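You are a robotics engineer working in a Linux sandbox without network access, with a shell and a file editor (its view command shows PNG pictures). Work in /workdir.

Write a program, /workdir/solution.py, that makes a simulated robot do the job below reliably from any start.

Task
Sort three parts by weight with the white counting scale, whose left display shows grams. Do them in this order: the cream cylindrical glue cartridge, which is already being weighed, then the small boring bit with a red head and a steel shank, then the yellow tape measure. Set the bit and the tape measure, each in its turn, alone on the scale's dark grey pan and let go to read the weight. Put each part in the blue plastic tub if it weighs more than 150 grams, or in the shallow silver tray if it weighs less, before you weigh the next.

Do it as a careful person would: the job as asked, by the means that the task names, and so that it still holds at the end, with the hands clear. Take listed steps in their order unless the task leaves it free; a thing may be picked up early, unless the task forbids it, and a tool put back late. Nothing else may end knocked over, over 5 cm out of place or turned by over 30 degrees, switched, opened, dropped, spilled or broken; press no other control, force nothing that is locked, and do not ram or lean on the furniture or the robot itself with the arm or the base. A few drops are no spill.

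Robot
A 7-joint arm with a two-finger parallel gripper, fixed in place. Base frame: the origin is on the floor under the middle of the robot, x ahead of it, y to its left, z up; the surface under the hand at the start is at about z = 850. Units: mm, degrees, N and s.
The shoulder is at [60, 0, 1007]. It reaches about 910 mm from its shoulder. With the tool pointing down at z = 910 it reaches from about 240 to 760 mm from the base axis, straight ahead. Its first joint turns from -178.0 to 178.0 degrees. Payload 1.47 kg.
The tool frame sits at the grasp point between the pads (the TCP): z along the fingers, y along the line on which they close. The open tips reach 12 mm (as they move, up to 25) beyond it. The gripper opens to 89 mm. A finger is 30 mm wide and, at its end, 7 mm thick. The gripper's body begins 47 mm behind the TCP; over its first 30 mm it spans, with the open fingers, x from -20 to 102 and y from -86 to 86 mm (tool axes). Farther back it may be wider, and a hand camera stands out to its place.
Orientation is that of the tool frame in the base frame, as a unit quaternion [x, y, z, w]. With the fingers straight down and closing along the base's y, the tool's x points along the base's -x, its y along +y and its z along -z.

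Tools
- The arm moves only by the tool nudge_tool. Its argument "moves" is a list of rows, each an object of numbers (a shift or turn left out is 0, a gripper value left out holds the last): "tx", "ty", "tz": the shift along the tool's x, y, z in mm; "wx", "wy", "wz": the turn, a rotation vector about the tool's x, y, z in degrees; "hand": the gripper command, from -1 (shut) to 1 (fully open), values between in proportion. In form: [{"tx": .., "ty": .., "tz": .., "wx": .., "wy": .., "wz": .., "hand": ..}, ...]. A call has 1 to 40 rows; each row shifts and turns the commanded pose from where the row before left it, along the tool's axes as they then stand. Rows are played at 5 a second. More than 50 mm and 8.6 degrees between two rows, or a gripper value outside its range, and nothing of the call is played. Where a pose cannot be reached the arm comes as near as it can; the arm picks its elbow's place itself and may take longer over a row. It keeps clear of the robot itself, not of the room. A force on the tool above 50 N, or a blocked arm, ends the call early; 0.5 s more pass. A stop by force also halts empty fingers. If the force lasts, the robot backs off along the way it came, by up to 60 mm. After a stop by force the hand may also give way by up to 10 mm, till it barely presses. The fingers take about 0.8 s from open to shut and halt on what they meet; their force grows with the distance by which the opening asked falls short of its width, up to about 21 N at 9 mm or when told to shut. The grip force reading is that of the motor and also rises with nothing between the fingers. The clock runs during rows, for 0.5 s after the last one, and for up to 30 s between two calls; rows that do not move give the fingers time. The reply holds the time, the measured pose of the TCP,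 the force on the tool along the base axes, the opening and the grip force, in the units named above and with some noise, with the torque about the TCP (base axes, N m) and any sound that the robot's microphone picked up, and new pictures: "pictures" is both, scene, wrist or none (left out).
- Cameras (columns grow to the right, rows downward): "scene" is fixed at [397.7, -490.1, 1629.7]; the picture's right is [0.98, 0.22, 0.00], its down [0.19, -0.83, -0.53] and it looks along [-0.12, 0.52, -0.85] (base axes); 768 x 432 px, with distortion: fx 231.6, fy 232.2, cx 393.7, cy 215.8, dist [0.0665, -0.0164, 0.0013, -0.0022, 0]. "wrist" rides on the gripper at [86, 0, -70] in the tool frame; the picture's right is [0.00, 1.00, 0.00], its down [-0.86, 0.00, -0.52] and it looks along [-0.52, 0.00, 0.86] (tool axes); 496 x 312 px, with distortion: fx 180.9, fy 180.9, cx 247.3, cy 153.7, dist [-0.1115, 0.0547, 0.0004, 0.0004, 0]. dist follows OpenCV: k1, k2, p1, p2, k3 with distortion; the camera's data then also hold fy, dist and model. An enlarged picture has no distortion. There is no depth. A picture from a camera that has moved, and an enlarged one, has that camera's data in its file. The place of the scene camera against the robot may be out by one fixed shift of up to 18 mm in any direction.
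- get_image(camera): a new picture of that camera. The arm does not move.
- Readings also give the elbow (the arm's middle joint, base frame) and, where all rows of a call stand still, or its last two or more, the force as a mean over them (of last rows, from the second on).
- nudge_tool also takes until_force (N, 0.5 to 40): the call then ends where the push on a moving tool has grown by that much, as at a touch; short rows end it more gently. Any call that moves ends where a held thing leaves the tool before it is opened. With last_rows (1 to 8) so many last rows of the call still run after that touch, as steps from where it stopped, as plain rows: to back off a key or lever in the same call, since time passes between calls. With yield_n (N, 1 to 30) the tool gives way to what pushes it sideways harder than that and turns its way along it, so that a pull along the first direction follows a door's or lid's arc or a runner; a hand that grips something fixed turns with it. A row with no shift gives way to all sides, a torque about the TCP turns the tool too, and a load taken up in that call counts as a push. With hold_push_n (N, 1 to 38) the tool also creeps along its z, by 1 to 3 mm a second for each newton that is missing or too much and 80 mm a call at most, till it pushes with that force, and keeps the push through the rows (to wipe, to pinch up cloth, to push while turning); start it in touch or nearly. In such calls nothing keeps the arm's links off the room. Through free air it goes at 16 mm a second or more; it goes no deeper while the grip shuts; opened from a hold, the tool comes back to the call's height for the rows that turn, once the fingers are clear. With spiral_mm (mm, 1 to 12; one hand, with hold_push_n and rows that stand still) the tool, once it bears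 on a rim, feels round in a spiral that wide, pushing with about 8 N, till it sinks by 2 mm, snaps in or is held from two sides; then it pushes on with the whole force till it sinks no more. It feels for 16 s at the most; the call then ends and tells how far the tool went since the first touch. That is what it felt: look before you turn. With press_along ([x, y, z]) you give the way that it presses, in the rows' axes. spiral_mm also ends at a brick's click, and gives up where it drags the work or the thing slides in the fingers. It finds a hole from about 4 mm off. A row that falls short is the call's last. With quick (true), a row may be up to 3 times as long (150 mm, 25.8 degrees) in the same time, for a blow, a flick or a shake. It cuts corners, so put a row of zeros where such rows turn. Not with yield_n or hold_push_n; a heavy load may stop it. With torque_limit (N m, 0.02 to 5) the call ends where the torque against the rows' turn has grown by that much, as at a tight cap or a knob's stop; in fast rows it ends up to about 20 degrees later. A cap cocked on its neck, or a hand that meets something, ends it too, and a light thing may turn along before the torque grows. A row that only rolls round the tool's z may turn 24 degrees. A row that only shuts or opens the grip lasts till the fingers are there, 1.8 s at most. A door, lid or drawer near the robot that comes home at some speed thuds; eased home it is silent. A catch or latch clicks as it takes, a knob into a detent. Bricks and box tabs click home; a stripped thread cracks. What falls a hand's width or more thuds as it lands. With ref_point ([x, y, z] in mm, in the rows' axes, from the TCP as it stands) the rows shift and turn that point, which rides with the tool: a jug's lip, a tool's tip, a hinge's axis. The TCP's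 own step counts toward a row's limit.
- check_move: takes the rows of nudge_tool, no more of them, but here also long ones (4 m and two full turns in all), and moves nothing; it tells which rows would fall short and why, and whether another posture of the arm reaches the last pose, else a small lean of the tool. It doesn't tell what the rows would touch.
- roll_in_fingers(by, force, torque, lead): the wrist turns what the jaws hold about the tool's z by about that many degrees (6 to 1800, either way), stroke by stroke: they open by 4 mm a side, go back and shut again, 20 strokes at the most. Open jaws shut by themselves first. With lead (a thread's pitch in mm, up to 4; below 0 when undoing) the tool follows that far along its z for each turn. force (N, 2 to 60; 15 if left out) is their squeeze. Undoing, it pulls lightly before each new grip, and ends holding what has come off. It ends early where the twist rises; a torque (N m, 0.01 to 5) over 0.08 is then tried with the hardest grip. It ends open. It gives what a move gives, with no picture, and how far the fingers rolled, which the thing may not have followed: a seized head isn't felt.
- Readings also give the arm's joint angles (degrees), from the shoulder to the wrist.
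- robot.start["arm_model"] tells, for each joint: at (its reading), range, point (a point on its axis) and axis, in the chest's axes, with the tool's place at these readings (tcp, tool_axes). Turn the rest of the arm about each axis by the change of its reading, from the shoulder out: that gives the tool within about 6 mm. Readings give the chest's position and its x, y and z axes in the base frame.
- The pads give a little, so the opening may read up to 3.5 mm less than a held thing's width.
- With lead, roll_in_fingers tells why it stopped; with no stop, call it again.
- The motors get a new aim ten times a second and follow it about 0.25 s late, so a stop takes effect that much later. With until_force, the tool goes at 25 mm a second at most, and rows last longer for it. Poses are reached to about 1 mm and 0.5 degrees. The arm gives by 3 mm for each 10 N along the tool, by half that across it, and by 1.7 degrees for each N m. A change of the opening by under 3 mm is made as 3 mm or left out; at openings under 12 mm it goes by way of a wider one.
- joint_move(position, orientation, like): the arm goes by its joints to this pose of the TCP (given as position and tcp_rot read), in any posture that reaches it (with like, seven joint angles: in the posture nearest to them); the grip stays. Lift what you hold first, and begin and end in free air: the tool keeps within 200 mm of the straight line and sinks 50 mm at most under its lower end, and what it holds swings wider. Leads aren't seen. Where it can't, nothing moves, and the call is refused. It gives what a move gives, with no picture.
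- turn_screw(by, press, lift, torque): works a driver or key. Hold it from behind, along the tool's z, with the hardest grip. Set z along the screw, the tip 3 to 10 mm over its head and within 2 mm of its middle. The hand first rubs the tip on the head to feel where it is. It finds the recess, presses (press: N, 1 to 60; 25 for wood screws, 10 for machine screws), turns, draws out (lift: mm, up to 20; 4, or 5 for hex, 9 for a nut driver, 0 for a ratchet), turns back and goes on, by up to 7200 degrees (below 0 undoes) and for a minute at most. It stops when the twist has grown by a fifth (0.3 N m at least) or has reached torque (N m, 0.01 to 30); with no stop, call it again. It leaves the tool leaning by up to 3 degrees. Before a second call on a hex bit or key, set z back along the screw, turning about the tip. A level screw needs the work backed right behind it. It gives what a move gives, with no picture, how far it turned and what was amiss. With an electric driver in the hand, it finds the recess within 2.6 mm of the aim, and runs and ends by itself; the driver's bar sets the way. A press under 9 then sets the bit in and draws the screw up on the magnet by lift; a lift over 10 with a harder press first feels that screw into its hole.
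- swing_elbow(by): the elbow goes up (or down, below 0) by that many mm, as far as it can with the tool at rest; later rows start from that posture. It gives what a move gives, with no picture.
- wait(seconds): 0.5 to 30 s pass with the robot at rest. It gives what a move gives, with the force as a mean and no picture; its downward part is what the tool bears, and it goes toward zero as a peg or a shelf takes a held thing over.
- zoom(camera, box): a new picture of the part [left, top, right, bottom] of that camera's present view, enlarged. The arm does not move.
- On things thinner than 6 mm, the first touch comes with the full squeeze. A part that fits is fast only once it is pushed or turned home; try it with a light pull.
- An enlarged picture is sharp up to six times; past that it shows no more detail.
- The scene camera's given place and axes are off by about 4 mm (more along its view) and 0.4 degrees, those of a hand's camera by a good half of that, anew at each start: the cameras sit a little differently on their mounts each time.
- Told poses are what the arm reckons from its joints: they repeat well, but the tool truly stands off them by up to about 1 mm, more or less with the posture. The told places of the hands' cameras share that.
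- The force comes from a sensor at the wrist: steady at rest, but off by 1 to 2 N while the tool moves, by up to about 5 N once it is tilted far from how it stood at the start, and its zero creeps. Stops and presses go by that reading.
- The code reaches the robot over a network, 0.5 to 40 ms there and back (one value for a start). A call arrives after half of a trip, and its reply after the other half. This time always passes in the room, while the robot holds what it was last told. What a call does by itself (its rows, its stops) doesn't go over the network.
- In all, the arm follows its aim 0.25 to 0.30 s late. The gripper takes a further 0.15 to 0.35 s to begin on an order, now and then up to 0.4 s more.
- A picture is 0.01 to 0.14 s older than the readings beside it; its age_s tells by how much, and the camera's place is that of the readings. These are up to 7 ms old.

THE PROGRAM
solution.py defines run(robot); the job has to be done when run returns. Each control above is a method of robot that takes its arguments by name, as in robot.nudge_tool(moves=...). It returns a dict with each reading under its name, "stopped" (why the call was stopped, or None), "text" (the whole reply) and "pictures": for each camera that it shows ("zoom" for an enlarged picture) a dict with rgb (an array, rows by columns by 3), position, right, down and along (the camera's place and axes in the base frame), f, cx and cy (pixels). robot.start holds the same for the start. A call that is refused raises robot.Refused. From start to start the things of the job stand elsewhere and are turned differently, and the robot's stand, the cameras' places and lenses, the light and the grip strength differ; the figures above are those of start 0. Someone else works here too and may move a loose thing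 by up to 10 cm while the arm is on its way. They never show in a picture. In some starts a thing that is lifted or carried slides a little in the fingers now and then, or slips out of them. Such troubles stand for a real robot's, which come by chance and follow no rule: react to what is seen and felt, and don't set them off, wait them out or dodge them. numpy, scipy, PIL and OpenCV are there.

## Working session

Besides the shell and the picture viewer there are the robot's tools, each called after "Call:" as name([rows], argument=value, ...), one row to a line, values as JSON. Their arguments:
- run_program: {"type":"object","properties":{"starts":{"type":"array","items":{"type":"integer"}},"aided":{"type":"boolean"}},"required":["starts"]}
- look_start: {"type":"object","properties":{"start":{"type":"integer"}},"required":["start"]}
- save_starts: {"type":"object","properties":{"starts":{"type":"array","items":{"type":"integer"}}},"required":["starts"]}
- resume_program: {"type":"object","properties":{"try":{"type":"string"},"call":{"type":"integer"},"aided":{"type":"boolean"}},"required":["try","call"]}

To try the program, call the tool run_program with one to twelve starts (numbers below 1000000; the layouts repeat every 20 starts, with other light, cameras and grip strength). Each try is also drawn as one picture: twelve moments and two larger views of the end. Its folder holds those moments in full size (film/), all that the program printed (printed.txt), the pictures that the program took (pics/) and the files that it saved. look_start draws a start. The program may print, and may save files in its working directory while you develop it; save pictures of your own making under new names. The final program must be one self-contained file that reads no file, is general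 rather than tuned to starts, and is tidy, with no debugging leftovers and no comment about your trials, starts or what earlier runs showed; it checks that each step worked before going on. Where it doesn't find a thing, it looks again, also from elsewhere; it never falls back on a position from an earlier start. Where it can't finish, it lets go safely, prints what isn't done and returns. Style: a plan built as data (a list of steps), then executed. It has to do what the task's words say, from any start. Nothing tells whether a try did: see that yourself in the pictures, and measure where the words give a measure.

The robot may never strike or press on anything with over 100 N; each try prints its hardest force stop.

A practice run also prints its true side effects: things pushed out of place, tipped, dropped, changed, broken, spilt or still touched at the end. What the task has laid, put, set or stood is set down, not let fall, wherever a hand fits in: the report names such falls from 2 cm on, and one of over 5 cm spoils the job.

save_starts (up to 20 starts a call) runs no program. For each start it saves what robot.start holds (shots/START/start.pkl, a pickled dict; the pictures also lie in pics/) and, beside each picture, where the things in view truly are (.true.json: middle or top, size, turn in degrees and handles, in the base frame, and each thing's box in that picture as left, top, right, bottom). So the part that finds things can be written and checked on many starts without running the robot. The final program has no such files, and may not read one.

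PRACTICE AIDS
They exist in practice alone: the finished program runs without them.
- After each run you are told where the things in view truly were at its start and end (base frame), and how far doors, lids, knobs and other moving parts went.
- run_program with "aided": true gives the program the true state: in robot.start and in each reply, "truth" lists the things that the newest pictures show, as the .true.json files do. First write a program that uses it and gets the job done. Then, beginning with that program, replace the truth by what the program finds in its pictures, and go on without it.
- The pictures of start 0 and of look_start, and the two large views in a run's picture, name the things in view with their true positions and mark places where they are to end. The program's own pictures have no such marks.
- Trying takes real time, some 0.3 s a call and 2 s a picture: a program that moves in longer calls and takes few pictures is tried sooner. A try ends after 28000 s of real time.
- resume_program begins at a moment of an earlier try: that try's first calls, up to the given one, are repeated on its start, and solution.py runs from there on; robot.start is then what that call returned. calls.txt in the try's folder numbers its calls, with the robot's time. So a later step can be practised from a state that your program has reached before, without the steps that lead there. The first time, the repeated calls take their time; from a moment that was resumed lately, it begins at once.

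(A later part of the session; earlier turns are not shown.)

View /workdir/runs/044_start6414/film.png

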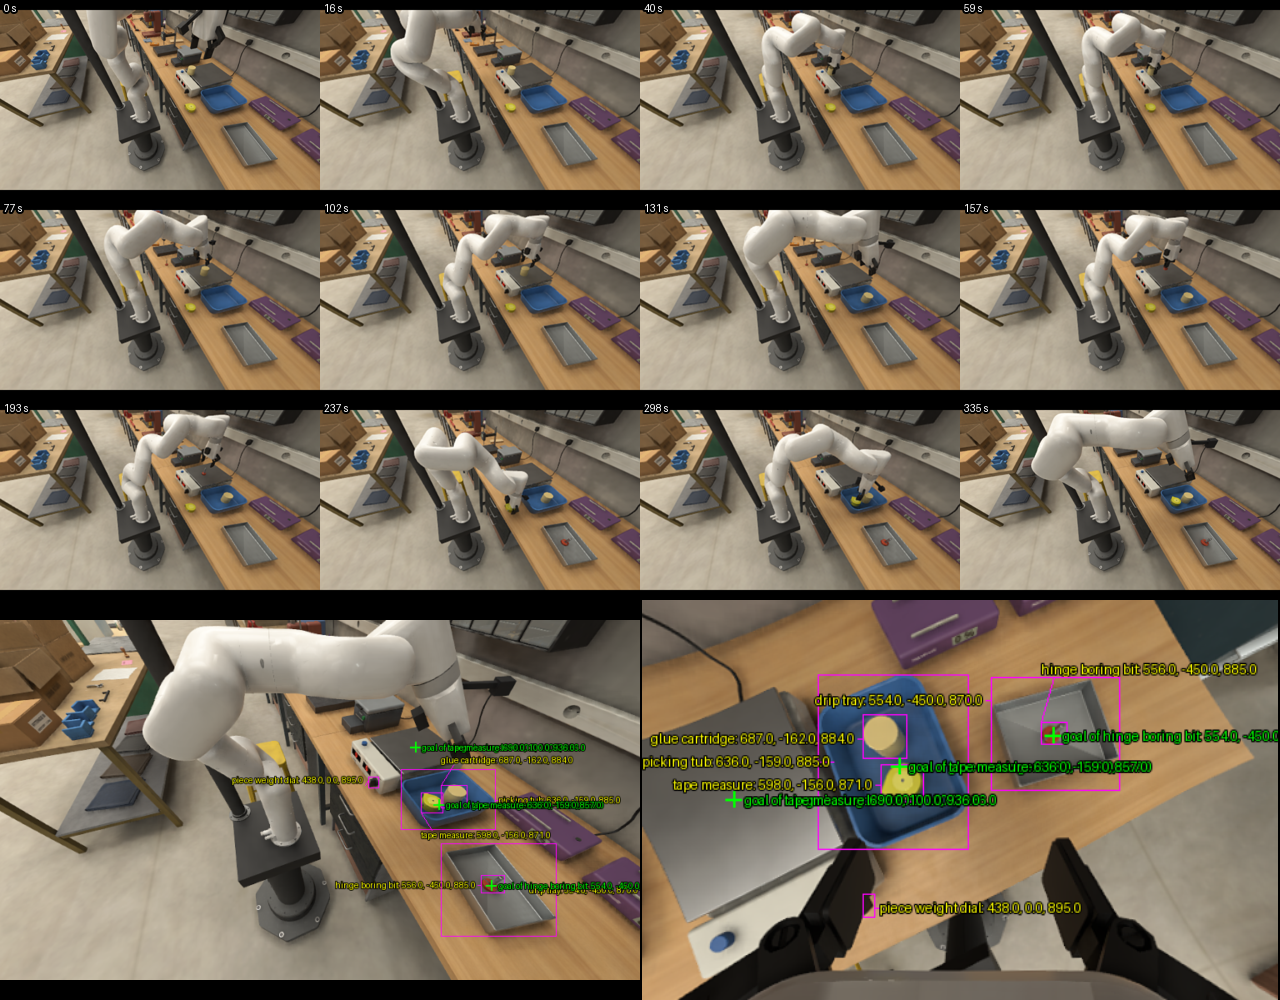

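View /workdir/runs/044_start6313/film.png

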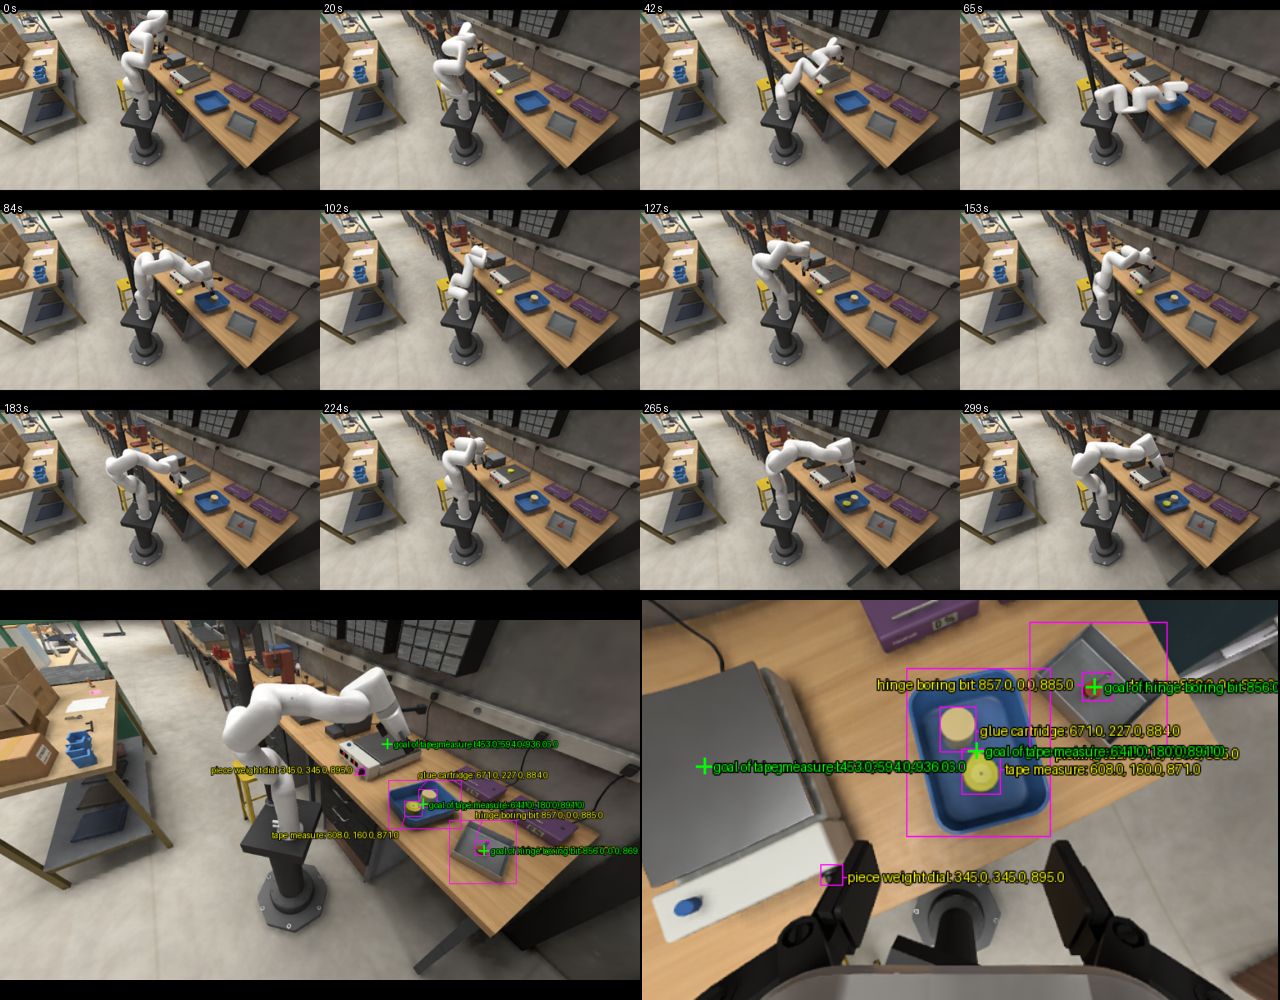

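```bash
cd /workdir; cp solution.py dev/main_v9_final20.py; df -h /workdir | tail -1; du -sh runs
```

```text
/dev/vda        252G  8.4G   73G  11% /
6.6G	runs
```

Call:
run_program(starts=[7020,7141,7262,7383,7404,7525,7646,7767,7888,7909,8030,8151])

```text
start 7020: the program ran to its end; ended at 304 s after 163 calls; force stops 0; side effects: none; picture: runs/045_start7020/film.png
truly, at the start (base frame, mm): glue cartridge middle [548.0, 31.0, 966.0], turned -31.0 degrees; picking tub middle [620.0, -230.0, 885.0], turned -180.0 degrees; hinge boring bit middle [592.0, 295.0, 881.0], turned -16.0 degrees; scale pan top [640.0, 50.0, 936.0], turned -90.0 degrees; drip tray middle [512.0, -503.0, 870.0], turned -46.0 degrees; tape measure middle [348.0, -255.0, 867.0], turned 153.0 degrees; piece weight dial middle [388.0, -50.0, 895.0], turned to -0.0 degrees (shut -60.0, open 60.0)
truly, at the end (base frame, mm): glue cartridge middle [671.0, -228.0, 884.0], turned -56.0 degrees; picking tub middle [620.0, -230.0, 885.0], turned -180.0 degrees; hinge boring bit middle [511.0, -503.0, 885.0], turned -102.0 degrees; scale pan top [640.0, 50.0, 936.0], turned -90.0 degrees; drip tray middle [512.0, -503.0, 870.0], turned -46.0 degrees; tape measure middle [579.0, -229.0, 871.0], turned 143.0 degrees; piece weight dial middle [388.0, -50.0, 895.0], turned to -0.0 degrees (shut -60.0, open 60.0); scale pan middle [640.0, 50.0, 930.0], slid to -0.0 (shut -2.0, open 8.0); counting scale middle [600.0, 50.0, 894.0], turned -90.0 degrees; tare button middle [440.0, 140.0, 944.0], slid to -0.0 (shut 0.0, open 4.0)
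truly, parts that move: piece weight dial turns from -60 (shut) to 60 (open) degrees: -0 at the start, -0 to -0 on the way, -0 at the end; scale pan slides from -2 (shut) to 8 (open) mm: 0.2 at the start, -0 to 0.3 on the way, -0 at the end; tare button slides from 0 (shut) to 4 (open) mm: -0 at the start, -0 to -0 on the way, -0 at the end; third bottom right small parts cabinet drawer slides from 0 (shut) to 125 (open) mm: 0 at the start, 0 to 0 on the way, 0 at the end; third bottom third small parts cabinet drawer slides from 0 (shut) to 125 (open) mm: 0 at the start, 0 to 0 on the way, 0 at the end; third bottom second small parts cabinet drawer slides from 0 (shut) to 125 (open) mm: 0 at the start, 0 to 0 on the way, 0 at the end; print button slides from 0 (shut) to 4 (open) mm: -0 at the start, -0 to -0 on the way, -0 at the end; printer lid turns from 0 (shut) to 95 (open) degrees: -0 at the start, -0 to -0 on the way, -0 at the end
glue cartridge: 197 g, for the tub
boring bit: 90 g, for the tray
tape measure: 200 g, for the tub

start 7141: the program ran to its end; ended at 331 s after 181 calls; force stops 0; side effects: none; picture: runs/045_start7141/film.png
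truly, at the start (base frame, mm): glue cartridge middle [599.0, 107.0, 966.0], turned 4.0 degrees; picking tub middle [640.0, -190.0, 885.0], turned 87.0 degrees; hinge boring bit middle [400.0, 518.0, 881.0], turned -43.0 degrees; scale pan top [690.0, 100.0, 936.0], turned -90.0 degrees; drip tray middle [545.0, -500.0, 870.0], turned -63.0 degrees; tape measure middle [368.0, -339.0, 867.0], turned -87.0 degrees; tare button middle [490.0, 190.0, 944.0], slid to -0.0 (shut 0.0, open 4.0); piece weight dial middle [438.0, 0.0, 895.0], turned to -0.0 degrees (shut -60.0, open 60.0); print button middle [604.0, 415.0, 931.0], slid to -0.0 (shut 0.0, open 4.0); counting scale middle [650.0, 100.0, 894.0], turned -90.0 degrees
truly, at the end (base frame, mm): glue cartridge middle [637.0, -239.0, 884.0], turned -74.0 degrees; picking tub middle [640.0, -190.0, 885.0], turned 87.0 degrees; hinge boring bit middle [532.0, -474.0, 885.0], turned -147.0 degrees; scale pan top [690.0, 100.0, 936.0], turned -90.0 degrees; drip tray middle [545.0, -500.0, 870.0], turned -63.0 degrees; tape measure middle [645.0, -145.0, 871.0], turned 41.0 degrees; piece weight dial middle [438.0, 0.0, 895.0], turned to -0.0 degrees (shut -60.0, open 60.0)
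truly, parts that move: tare button slides from 0 (shut) to 4 (open) mm: -0 at the start, -0 to -0 on the way, -0 at the end; piece weight dial turns from -60 (shut) to 60 (open) degrees: -0 at the start, -0 to -0 on the way, -0 at the end; print button slides from 0 (shut) to 4 (open) mm: -0 at the start, -0 to -0 on the way, -0 at the end; scale pan slides from -2 (shut) to 8 (open) mm: 0.2 at the start, -0 to 0.2 on the way, -0 at the end; printer lid turns from 0 (shut) to 95 (open) degrees: -0 at the start, -0 to -0 on the way, -0 at the end; gauge plunger slides from 0 (shut) to 45 (open) mm: -0 at the start, -0 to -0 on the way, -0 at the end
glue cartridge: 197 g, for the tub
the glue cartridge fell out of the fingers
trying again: stopped in row 7: the held thing left the tool; the commanded pose is now the measured one
boring bit: 90 g, for the tray
tape measure: 200 g, for the tub
the tape measure fell out of the fingers
trying again: stopped in row 7: the held thing left the tool; the commanded pose is now the measured one

start 7262: the program ran to its end; ended at 279 s after 155 calls; force stops 0; side effects: none; picture: runs/045_start7262/film.png
truly, at the start (base frame, mm): glue cartridge middle [622.0, 12.0, 966.0], turned 63.0 degrees; picking tub middle [628.0, -222.0, 885.0], turned -164.0 degrees; hinge boring bit middle [407.0, 106.0, 881.0], turned 121.0 degrees; scale pan top [690.0, 100.0, 936.0], turned -90.0 degrees; drip tray middle [622.0, -503.0, 870.0], turned 54.0 degrees; tape measure middle [397.0, -243.0, 867.0], turned -148.0 degrees; piece weight dial middle [438.0, 0.0, 895.0], turned to -0.0 degrees (shut -60.0, open 60.0); tare button middle [490.0, 190.0, 944.0], slid to -0.0 (shut 0.0, open 4.0)
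truly, at the end (base frame, mm): glue cartridge middle [677.0, -206.0, 884.0], turned 56.0 degrees; picking tub middle [628.0, -222.0, 885.0], turned -164.0 degrees; hinge boring bit middle [623.0, -503.0, 885.0], turned 82.0 degrees; scale pan top [690.0, 100.0, 936.0], turned -90.0 degrees; drip tray middle [622.0, -503.0, 870.0], turned 54.0 degrees; tape measure middle [590.0, -233.0, 871.0], turned 155.0 degrees; piece weight dial middle [438.0, 0.0, 895.0], turned to -0.0 degrees (shut -60.0, open 60.0)
truly, parts that move: piece weight dial turns from -60 (shut) to 60 (open) degrees: -0 at the start, -0 to -0 on the way, -0 at the end; tare button slides from 0 (shut) to 4 (open) mm: -0 at the start, -0 to -0 on the way, -0 at the end; scale pan slides from -2 (shut) to 8 (open) mm: 0.2 at the start, -0 to 0.2 on the way, -0 at the end; print button slides from 0 (shut) to 4 (open) mm: -0 at the start, -0 to -0 on the way, -0 at the end; printer lid turns from 0 (shut) to 95 (open) degrees: -0 at the start, -0 to -0 on the way, -0 at the end
glue cartridge: 198 g, for the tub
boring bit: 90 g, for the tray
tape measure: 200 g, for the tub

start 7383: the program ran to its end; ended at 278 s after 156 calls; force stops 0; side effects: none; picture: runs/045_start7383/film.png
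truly, at the start (base frame, mm): glue cartridge middle [692.0, 232.0, 966.0], turned -167.0 degrees; picking tub middle [720.0, -130.0, 885.0], turned -180.0 degrees; hinge boring bit middle [469.0, 433.0, 881.0], turned -89.0 degrees; scale pan top [740.0, 150.0, 936.0], turned -90.0 degrees; drip tray middle [607.0, -365.0, 870.0], turned -152.0 degrees; tape measure middle [435.0, -50.0, 867.0], turned 85.0 degrees; piece weight dial middle [488.0, 50.0, 895.0], turned to -0.0 degrees (shut -60.0, open 60.0)
truly, at the end (base frame, mm): glue cartridge middle [761.0, -130.0, 884.0], turned 158.0 degrees; picking tub middle [720.0, -130.0, 885.0], turned -180.0 degrees; hinge boring bit middle [609.0, -366.0, 885.0], turned -175.0 degrees; scale pan top [740.0, 150.0, 936.0], turned -90.0 degrees; drip tray middle [607.0, -365.0, 870.0], turned -152.0 degrees; tape measure middle [671.0, -130.0, 871.0], turned 61.0 degrees; piece weight dial middle [488.0, 50.0, 895.0], turned to -0.0 degrees (shut -60.0, open 60.0); tare button middle [540.0, 240.0, 944.0], slid to -0.0 (shut 0.0, open 4.0); scale pan middle [740.0, 150.0, 930.0], slid to -0.0 (shut -2.0, open 8.0); counting scale middle [700.0, 150.0, 894.0], turned -90.0 degrees
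truly, parts that move: piece weight dial turns from -60 (shut) to 60 (open) degrees: -0 at the start, -0 to -0 on the way, -0 at the end; tare button slides from 0 (shut) to 4 (open) mm: -0 at the start, -0 to -0 on the way, -0 at the end; scale pan slides from -2 (shut) to 8 (open) mm: 0.2 at the start, -0 to 0.2 on the way, -0 at the end; print button slides from 0 (shut) to 4 (open) mm: -0 at the start, -0 to -0 on the way, -0 at the end; printer lid turns from 0 (shut) to 95 (open) degrees: -0 at the start, -0 to -0 on the way, -0 at the end; repair wax stick drawer slides from 0 (shut) to 440 (open) mm: 0 at the start, 0 to 0 on the way, 0 at the end; third bottom right small parts cabinet drawer slides from 0 (shut) to 125 (open) mm: 0 at the start, 0 to 0 on the way, 0 at the end
glue cartridge: 197 g, for the tub
boring bit: 90 g, for the tray
tape measure: 200 g, for the tub

start 7404: the program ran to its end; ended at 304 s after 162 calls; force stops 0; side effects: none; picture: runs/045_start7404/film.png
truly, at the start (base frame, mm): glue cartridge middle [660.0, 63.0, 966.0], turned -50.0 degrees; picking tub middle [670.0, -230.0, 885.0], turned -180.0 degrees; hinge boring bit middle [459.0, 223.0, 881.0], turned 100.0 degrees; drip tray middle [437.0, -649.0, 870.0], turned -129.0 degrees; tape measure middle [382.0, -308.0, 867.0], turned 118.0 degrees; tare button middle [490.0, 140.0, 944.0], slid to -0.0 (shut 0.0, open 4.0); piece weight dial middle [438.0, -50.0, 895.0], turned to -0.0 degrees (shut -60.0, open 60.0)
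truly, at the end (base frame, mm): glue cartridge middle [620.0, -231.0, 884.0], turned -77.0 degrees; picking tub middle [670.0, -230.0, 885.0], turned -180.0 degrees; hinge boring bit middle [436.0, -654.0, 885.0], turned -47.0 degrees; scale pan top [690.0, 50.0, 936.0], turned -90.0 degrees; drip tray middle [437.0, -649.0, 870.0], turned -129.0 degrees; tape measure middle [721.0, -228.0, 871.0], turned -141.0 degrees; piece weight dial middle [438.0, -50.0, 895.0], turned to -0.0 degrees (shut -60.0, open 60.0); scale pan middle [690.0, 50.0, 930.0], slid to -0.0 (shut -2.0, open 8.0); tare button middle [490.0, 140.0, 944.0], slid to -0.0 (shut 0.0, open 4.0); counting scale middle [650.0, 50.0, 894.0], turned -90.0 degrees
truly, parts that move: tare button slides from 0 (shut) to 4 (open) mm: -0 at the start, -0 to -0 on the way, -0 at the end; piece weight dial turns from -60 (shut) to 60 (open) degrees: -0 at the start, -0 to -0 on the way, -0 at the end; scale pan slides from -2 (shut) to 8 (open) mm: 0.2 at the start, -0 to 0.2 on the way, -0 at the end; print button slides from 0 (shut) to 4 (open) mm: -0 at the start, -0 to -0 on the way, -0 at the end; printer lid turns from 0 (shut) to 95 (open) degrees: -0 at the start, -0 to -0 on the way, -0 at the end; gauge plunger slides from 0 (shut) to 45 (open) mm: -0 at the start, -0 to -0 on the way, -0 at the end; third bottom third small parts cabinet drawer slides from 0 (shut) to 125 (open) mm: 0 at the start, 0 to 0 on the way, 0 at the end; third bottom right small parts cabinet drawer slides from 0 (shut) to 125 (open) mm: 0 at the start, 0 to 0 on the way, 0 at the end
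glue cartridge: 197 g, for the tub
boring bit: 90 g, for the tray
tape measure: 200 g, for the tub

start 7525: the program ran to its end; ended at 310 s after 163 calls; force stops 0; side effects: none; picture: runs/045_start7525/film.png
truly, at the start (base frame, mm): glue cartridge middle [543.0, 112.0, 966.0], turned -134.0 degrees; picking tub middle [620.0, -130.0, 885.0], turned -180.0 degrees; hinge boring bit middle [429.0, 454.0, 881.0], turned -177.0 degrees; scale pan top [640.0, 150.0, 936.0], turned -90.0 degrees; drip tray middle [526.0, -430.0, 870.0], turned 50.0 degrees; tape measure middle [337.0, -1.0, 867.0], turned -58.0 degrees; tare button middle [440.0, 240.0, 944.0], slid to -0.0 (shut 0.0, open 4.0); piece weight dial middle [388.0, 50.0, 895.0], turned to -0.0 degrees (shut -60.0, open 60.0); scale pan middle [640.0, 150.0, 930.0], slid to 0.2 (shut -2.0, open 8.0); counting scale middle [600.0, 150.0, 894.0], turned -90.0 degrees
truly, at the end (base frame, mm): glue cartridge middle [569.0, -129.0, 884.0], turned -175.0 degrees; picking tub middle [620.0, -130.0, 885.0], turned -180.0 degrees; hinge boring bit middle [527.0, -430.0, 885.0], turned 79.0 degrees; scale pan top [640.0, 150.0, 936.0], turned -90.0 degrees; drip tray middle [526.0, -430.0, 870.0], turned 50.0 degrees; tape measure middle [663.0, -130.0, 871.0], turned -135.0 degrees; piece weight dial middle [388.0, 50.0, 895.0], turned to -0.0 degrees (shut -60.0, open 60.0)
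truly, parts that move: tare button slides from 0 (shut) to 4 (open) mm: -0 at the start, -0 to -0 on the way, -0 at the end; piece weight dial turns from -60 (shut) to 60 (open) degrees: -0 at the start, -0 to -0 on the way, -0 at the end; scale pan slides from -2 (shut) to 8 (open) mm: 0.2 at the start, -0 to 0.2 on the way, -0 at the end; third bottom right small parts cabinet drawer slides from 0 (shut) to 125 (open) mm: 0 at the start, 0 to 0 on the way, 0 at the end; third bottom third small parts cabinet drawer slides from 0 (shut) to 125 (open) mm: 0 at the start, 0 to 0 on the way, 0 at the end; third third right small parts cabinet drawer slides from 0 (shut) to 125 (open) mm: 0 at the start, 0 to 0 on the way, 0 at the end; print button slides from 0 (shut) to 4 (open) mm: -0 at the start, -0 to -0 on the way, -0 at the end; printer lid turns from 0 (shut) to 95 (open) degrees: -0 at the start, -0 to -0 on the way, -0 at the end
glue cartridge: 197 g, for the tub
boring bit: 90 g, for the tray
tape measure: 200 g, for the tub

start 7646: the program ran to its end; ended at 320 s after 177 calls; force stops 0; side effects: none; picture: runs/045_start7646/film.png
truly, at the start (base frame, mm): glue cartridge middle [741.0, 191.0, 966.0], turned -136.0 degrees; picking tub middle [674.0, -165.0, 885.0], turned 12.0 degrees; hinge boring bit middle [492.0, 523.0, 881.0], turned -44.0 degrees; scale pan top [740.0, 150.0, 936.0], turned -90.0 degrees; drip tray middle [570.0, -503.0, 870.0], turned 171.0 degrees; tape measure middle [464.0, -320.0, 867.0], turned 27.0 degrees; tare button middle [540.0, 240.0, 944.0], slid to -0.0 (shut 0.0, open 4.0); piece weight dial middle [488.0, 50.0, 895.0], turned to -0.0 degrees (shut -60.0, open 60.0)
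truly, at the end (base frame, mm): glue cartridge middle [714.0, -155.0, 884.0], turned 178.0 degrees; picking tub middle [674.0, -165.0, 885.0], turned 12.0 degrees; hinge boring bit middle [569.0, -501.0, 885.0], turned -157.0 degrees; scale pan top [740.0, 150.0, 936.0], turned -90.0 degrees; drip tray middle [570.0, -503.0, 870.0], turned 171.0 degrees; tape measure middle [626.0, -173.0, 871.0], turned 72.0 degrees; piece weight dial middle [488.0, 50.0, 895.0], turned to -0.0 degrees (shut -60.0, open 60.0)
truly, parts that move: tare button slides from 0 (shut) to 4 (open) mm: -0 at the start, -0 to -0 on the way, -0 at the end; piece weight dial turns from -60 (shut) to 60 (open) degrees: -0 at the start, -0 to -0 on the way, -0 at the end; scale pan slides from -2 (shut) to 8 (open) mm: 0.2 at the start, -0 to 0.2 on the way, -0 at the end; print button slides from 0 (shut) to 4 (open) mm: -0 at the start, -0 to -0 on the way, -0 at the end; printer lid turns from 0 (shut) to 95 (open) degrees: -0 at the start, -0 to -0 on the way, -0 at the end; third bottom third small parts cabinet drawer slides from 0 (shut) to 125 (open) mm: 0 at the start, 0 to 0 on the way, 0 at the end; repair wax stick drawer slides from 0 (shut) to 440 (open) mm: 0 at the start, 0 to 0 on the way, 0 at the end; gauge plunger slides from 0 (shut) to 45 (open) mm: -0 at the start, -0 to -0 on the way, -0 at the end
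glue cartridge: 197 g, for the tub
the boring bit fell out of the fingers
trying again: stopped in row 7: the held thing left the tool; the commanded pose is now the measured one
boring bit: 90 g, for the tray
tape measure: 200 g, for the tub
the tape measure fell out of the fingers
trying again: stopped in row 7: the held thing left the tool; the commanded pose is now the measured one

start 7767: the program ran to its end; ended at 313 s after 176 calls; force stops 0; side effects: none; picture: runs/045_start7767/film.png
truly, at the start (base frame, mm): glue cartridge middle [719.0, 187.0, 966.0], turned 71.0 degrees; picking tub middle [670.0, -180.0, 885.0], turned 180.0 degrees; hinge boring bit middle [414.0, 109.0, 881.0], turned -2.0 degrees; scale pan top [690.0, 100.0, 936.0], turned -90.0 degrees; drip tray middle [595.0, -451.0, 870.0], turned 85.0 degrees; tape measure middle [491.0, -113.0, 867.0], turned 0.0 degrees; tare button middle [490.0, 190.0, 944.0], slid to -0.0 (shut 0.0, open 4.0); piece weight dial middle [438.0, 0.0, 895.0], turned to -0.0 degrees (shut -60.0, open 60.0)
truly, at the end (base frame, mm): glue cartridge middle [719.0, -178.0, 884.0], turned 39.0 degrees; picking tub middle [670.0, -180.0, 885.0], turned -180.0 degrees; hinge boring bit middle [595.0, -450.0, 885.0], turned -45.0 degrees; scale pan top [690.0, 100.0, 936.0], turned -90.0 degrees; drip tray middle [595.0, -451.0, 870.0], turned 85.0 degrees; tape measure middle [623.0, -179.0, 871.0], turned 56.0 degrees; piece weight dial middle [438.0, 0.0, 895.0], turned to -0.0 degrees (shut -60.0, open 60.0)
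truly, parts that move: tare button slides from 0 (shut) to 4 (open) mm: -0 at the start, -0 to -0 on the way, -0 at the end; piece weight dial turns from -60 (shut) to 60 (open) degrees: -0 at the start, -0 to -0 on the way, -0 at the end; scale pan slides from -2 (shut) to 8 (open) mm: 0.2 at the start, -0 to 0.2 on the way, -0 at the end; print button slides from 0 (shut) to 4 (open) mm: -0 at the start, -0 to -0 on the way, -0 at the end; printer lid turns from 0 (shut) to 95 (open) degrees: -0 at the start, -0 to -0 on the way, -0 at the end; third bottom second small parts cabinet drawer slides from 0 (shut) to 125 (open) mm: 0 at the start, 0 to 0 on the way, 0 at the end; third bottom right small parts cabinet drawer slides from 0 (shut) to 125 (open) mm: 0 at the start, 0 to 0 on the way, 0 at the end; third bottom third small parts cabinet drawer slides from 0 (shut) to 125 (open) mm: 0 at the start, 0 to 0 on the way, 0 at the end
glue cartridge: 197 g, for the tub
boring bit: 90 g, for the tray
trying again: the fingers closed to 0.0 mm
tape measure: 200 g, for the tub

start 7888: the program ran to its end; ended at 289 s after 160 calls; force stops 0; side effects: none; picture: runs/045_start7888/film.png
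truly, at the start (base frame, mm): glue cartridge middle [786.0, 86.0, 966.0], turned 30.0 degrees; picking tub middle [670.0, -180.0, 885.0], turned -180.0 degrees; hinge boring bit middle [390.0, 424.0, 881.0], turned -119.0 degrees; scale pan top [690.0, 100.0, 936.0], turned -90.0 degrees; drip tray middle [598.0, -411.0, 870.0], turned -69.0 degrees; tape measure middle [471.0, -121.0, 867.0], turned -33.0 degrees; piece weight dial middle [438.0, 0.0, 895.0], turned to -0.0 degrees (shut -60.0, open 60.0); tare button middle [490.0, 190.0, 944.0], slid to -0.0 (shut 0.0, open 4.0); scale pan middle [690.0, 100.0, 930.0], slid to 0.2 (shut -2.0, open 8.0); counting scale middle [650.0, 100.0, 894.0], turned -90.0 degrees
truly, at the end (base frame, mm): glue cartridge middle [719.0, -180.0, 884.0], turned 28.0 degrees; picking tub middle [670.0, -180.0, 885.0], turned -180.0 degrees; hinge boring bit middle [599.0, -411.0, 885.0], turned 147.0 degrees; scale pan top [690.0, 100.0, 936.0], turned -90.0 degrees; drip tray middle [598.0, -411.0, 870.0], turned -69.0 degrees; tape measure middle [624.0, -181.0, 871.0], turned -15.0 degrees; piece weight dial middle [438.0, 0.0, 895.0], turned to -0.0 degrees (shut -60.0, open 60.0); scale pan middle [690.0, 100.0, 930.0], slid to -0.0 (shut -2.0, open 8.0); counting scale middle [650.0, 100.0, 894.0], turned -90.0 degrees; tare button middle [490.0, 190.0, 944.0], slid to -0.0 (shut 0.0, open 4.0)
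truly, parts that move: piece weight dial turns from -60 (shut) to 60 (open) degrees: -0 at the start, -0 to -0 on the way, -0 at the end; tare button slides from 0 (shut) to 4 (open) mm: -0 at the start, -0 to -0 on the way, -0 at the end; scale pan slides from -2 (shut) to 8 (open) mm: 0.2 at the start, -0 to 0.3 on the way, -0 at the end; print button slides from 0 (shut) to 4 (open) mm: -0 at the start, -0 to -0 on the way, -0 at the end; printer lid turns from 0 (shut) to 95 (open) degrees: -0 at the start, -0 to -0 on the way, -0 at the end; third bottom third small parts cabinet drawer slides from 0 (shut) to 125 (open) mm: 0 at the start, 0 to 0 on the way, 0 at the end; third bottom right small parts cabinet drawer slides from 0 (shut) to 125 (open) mm: 0 at the start, 0 to 0 on the way, 0 at the end; third bottom second small parts cabinet drawer slides from 0 (shut) to 125 (open) mm: 0 at the start, 0 to 0 on the way, 0 at the end
glue cartridge: 197 g, for the tub
boring bit: 90 g, for the tray
tape measure: 200 g, for the tub

start 7909: the program ran to its end; ended at 286 s after 157 calls; force stops 0; side effects: none; picture: runs/045_start7909/film.png
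truly, at the start (base frame, mm): glue cartridge middle [736.0, 19.0, 966.0], turned -152.0 degrees; picking tub middle [720.0, -180.0, 885.0], turned -180.0 degrees; hinge boring bit middle [410.0, 123.0, 881.0], turned -20.0 degrees; scale pan top [740.0, 100.0, 936.0], turned -90.0 degrees; drip tray middle [733.0, -473.0, 870.0], turned -5.0 degrees; tape measure middle [411.0, -53.0, 867.0], turned 14.0 degrees
truly, at the end (base frame, mm): glue cartridge middle [672.0, -181.0, 884.0], turned -169.0 degrees; picking tub middle [720.0, -180.0, 885.0], turned -180.0 degrees; hinge boring bit middle [706.0, -472.0, 885.0], turned -52.0 degrees; scale pan top [740.0, 100.0, 936.0], turned -90.0 degrees; drip tray middle [733.0, -473.0, 870.0], turned -5.0 degrees; tape measure middle [752.0, -181.0, 871.0], turned -16.0 degrees; piece weight dial middle [488.0, 0.0, 895.0], turned to -0.0 degrees (shut -60.0, open 60.0); tare button middle [540.0, 190.0, 944.0], slid to -0.0 (shut 0.0, open 4.0); scale pan middle [740.0, 100.0, 930.0], slid to -0.0 (shut -2.0, open 8.0); counting scale middle [700.0, 100.0, 894.0], turned -90.0 degrees
truly, parts that move: piece weight dial turns from -60 (shut) to 60 (open) degrees: -0 at the start, -0 to -0 on the way, -0 at the end; tare button slides from 0 (shut) to 4 (open) mm: -0 at the start, -0 to -0 on the way, -0 at the end; scale pan slides from -2 (shut) to 8 (open) mm: 0.2 at the start, -0 to 0.3 on the way, -0 at the end; print button slides from 0 (shut) to 4 (open) mm: -0 at the start, -0 to -0 on the way, -0 at the end; third bottom right small parts cabinet drawer slides from 0 (shut) to 125 (open) mm: 0 at the start, 0 to 0 on the way, 0 at the end; third bottom third small parts cabinet drawer slides from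 0 (shut) to 125 (open) mm: 0 at the start, 0 to 0 on the way, 0 at the end; repair wax stick drawer slides from 0 (shut) to 440 (open) mm: 0 at the start, 0 to 0 on the way, 0 at the end; printer lid turns from 0 (shut) to 95 (open) degrees: -0 at the start, -0 to -0 on the way, -0 at the end
glue cartridge: 197 g, for the tub
boring bit: 90 g, for the tray
tape measure: 200 g, for the tub

start 8030: the program ran to its end; ended at 290 s after 153 calls; force stops 0; side effects: none; picture: runs/045_start8030/film.png
truly, at the start (base frame, mm): glue cartridge middle [640.0, 167.0, 966.0], turned -18.0 degrees; picking tub middle [720.0, -130.0, 885.0], turned -180.0 degrees; hinge boring bit middle [477.0, 325.0, 881.0], turned -69.0 degrees; scale pan top [740.0, 150.0, 936.0], turned -90.0 degrees; drip tray middle [519.0, -527.0, 870.0], turned 42.0 degrees; tape measure middle [415.0, -236.0, 867.0], turned -107.0 degrees; piece weight dial middle [488.0, 50.0, 895.0], turned to -0.0 degrees (shut -60.0, open 60.0); tare button middle [540.0, 240.0, 944.0], slid to -0.0 (shut 0.0, open 4.0)
truly, at the end (base frame, mm): glue cartridge middle [670.0, -128.0, 884.0], turned -60.0 degrees; picking tub middle [720.0, -130.0, 885.0], turned -180.0 degrees; hinge boring bit middle [519.0, -526.0, 885.0], turned 131.0 degrees; scale pan top [740.0, 150.0, 936.0], turned -90.0 degrees; drip tray middle [519.0, -527.0, 870.0], turned 42.0 degrees; tape measure middle [760.0, -130.0, 871.0], turned -132.0 degrees; piece weight dial middle [488.0, 50.0, 895.0], turned to -0.0 degrees (shut -60.0, open 60.0); tare button middle [540.0, 240.0, 944.0], slid to -0.0 (shut 0.0, open 4.0); scale pan middle [740.0, 150.0, 930.0], slid to -0.0 (shut -2.0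, open 8.0); counting scale middle [700.0, 150.0, 894.0], turned -90.0 degrees
truly, parts that move: piece weight dial turns from -60 (shut) to 60 (open) degrees: -0 at the start, -0 to -0 on the way, -0 at the end; tare button slides from 0 (shut) to 4 (open) mm: -0 at the start, -0 to -0 on the way, -0 at the end; scale pan slides from -2 (shut) to 8 (open) mm: 0.2 at the start, -0 to 0.2 on the way, -0 at the end; print button slides from 0 (shut) to 4 (open) mm: -0 at the start, -0 to -0 on the way, -0 at the end; printer lid turns from 0 (shut) to 95 (open) degrees: -0 at the start, -0 to -0 on the way, -0 at the end; repair wax stick drawer slides from 0 (shut) to 440 (open) mm: 0 at the start, 0 to 0 on the way, 0 at the end; third bottom right small parts cabinet drawer slides from 0 (shut) to 125 (open) mm: 0 at the start, 0 to 0 on the way, 0 at the end
glue cartridge: 197 g, for the tub
boring bit: 90 g, for the tray
tape measure: 200 g, for the tub

start 8151: the program ran to its end; ended at 290 s after 159 calls; force stops 0; side effects: none; picture: runs/045_start8151/film.png
truly, at the start (base frame, mm): glue cartridge middle [648.0, 65.0, 966.0], turned -82.0 degrees; picking tub middle [620.0, -180.0, 885.0], turned -180.0 degrees; hinge boring bit middle [305.0, 557.0, 881.0], turned -94.0 degrees; scale pan top [640.0, 100.0, 936.0], turned -90.0 degrees; drip tray middle [435.0, -454.0, 870.0], turned -48.0 degrees; tape measure middle [342.0, -144.0, 867.0], turned -118.0 degrees; piece weight dial middle [388.0, 0.0, 895.0], turned to -0.0 degrees (shut -60.0, open 60.0); tare button middle [440.0, 190.0, 944.0], slid to -0.0 (shut 0.0, open 4.0); scale pan middle [640.0, 100.0, 930.0], slid to 0.2 (shut -2.0, open 8.0); counting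 scale middle [600.0, 100.0, 894.0], turned -90.0 degrees
truly, at the end (base frame, mm): glue cartridge middle [669.0, -182.0, 884.0], turned -91.0 degrees; picking tub middle [620.0, -180.0, 885.0], turned -180.0 degrees; hinge boring bit middle [435.0, -454.0, 885.0], turned 159.0 degrees; scale pan top [640.0, 100.0, 936.0], turned -90.0 degrees; drip tray middle [435.0, -454.0, 870.0], turned -48.0 degrees; tape measure middle [569.0, -183.0, 871.0], turned -126.0 degrees; piece weight dial middle [388.0, 0.0, 895.0], turned to -0.0 degrees (shut -60.0, open 60.0); scale pan middle [640.0, 100.0, 930.0], slid to -0.0 (shut -2.0, open 8.0); counting scale middle [600.0, 100.0, 894.0], turned -90.0 degrees
truly, parts that move: piece weight dial turns from -60 (shut) to 60 (open) degrees: -0 at the start, -0 to -0 on the way, -0 at the end; tare button slides from 0 (shut) to 4 (open) mm: -0 at the start, -0 to -0 on the way, -0 at the end; scale pan slides from -2 (shut) to 8 (open) mm: 0.2 at the start, -0 to 0.2 on the way, -0 at the end; third bottom right small parts cabinet drawer slides from 0 (shut) to 125 (open) mm: 0 at the start, 0 to 0 on the way, 0 at the end; third bottom third small parts cabinet drawer slides from 0 (shut) to 125 (open) mm: 0 at the start, 0 to 0 on the way, 0 at the end; print button slides from 0 (shut) to 4 (open) mm: -0 at the start, -0 to -0 on the way, -0 at the end; printer lid turns from 0 (shut) to 95 (open) degrees: -0 at the start, -0 to -0 on the way, -0 at the end; gauge plunger slides from 0 (shut) to 45 (open) mm: -0 at the start, -0 to -0 on the way, -0 at the end
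glue cartridge: 197 g, for the tub
boring bit: 90 g, for the tray
tape measure: 200 g, for the tub
```

```bash
cd /workdir/runs/045_start7767; ls pics | tail -40 | tr '\n' ' '; echo; sed -n 95,125p calls.txt | cut -c1-170
```

```text
138_wrist.json 138_wrist.png 153_wrist.json 153_wrist.png 155_wrist.json 155_wrist.png 156_zoom.json 156_zoom.png 159_zoom.json 159_zoom.png 162_wrist.json 162_wrist.png 164_wrist.json 164_wrist.png 166_wrist.json 166_wrist.png 174_wrist.json 174_wrist.png 182_wrist.json 182_wrist.png 184_wrist.json 184_wrist.png 186_wrist.json 186_wrist.png 189_wrist.json 189_wrist.png 191_wrist.json 191_wrist.png 193_wrist.json 193_wrist.png 195_wrist.json 195_wrist.png 197_wrist.json 197_wrist.png 199_wrist.json 199_wrist.png 202_wrist.json 202_wrist.png 204_wrist.json 204_wrist.png 
95 175.3 s get_image
96 180.4 s nudge_tool
97 180.4 s get_image
98 181.4 s nudge_tool
99 182.9 s nudge_tool
100 186.9 s nudge_tool
101 188.8 s nudge_tool
102 190.0 s nudge_tool
103 192.1 s nudge_tool
104 193.9 s nudge_tool
105 195.9 s wait
106 197.1 s swing_elbow
107 199.7 s nudge_tool
108 199.7 s get_image
109 202.8 s nudge_tool
110 202.8 s get_image
111 207.1 s nudge_tool
112 207.1 s get_image
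113 208.0 s nudge_tool
114 209.5 s nudge_tool
115 212.4 s nudge_tool
116 214.3 s nudge_tool
117 216.2 s nudge_tool
118 222.7 s nudge_tool
119 226.5 s nudge_tool
120 227.5 s nudge_tool
121 228.9 s nudge_tool
122 230.6 s nudge_tool
123 231.4 s nudge_tool
124 233.6 s nudge_tool
125 233.6 s get_image
```

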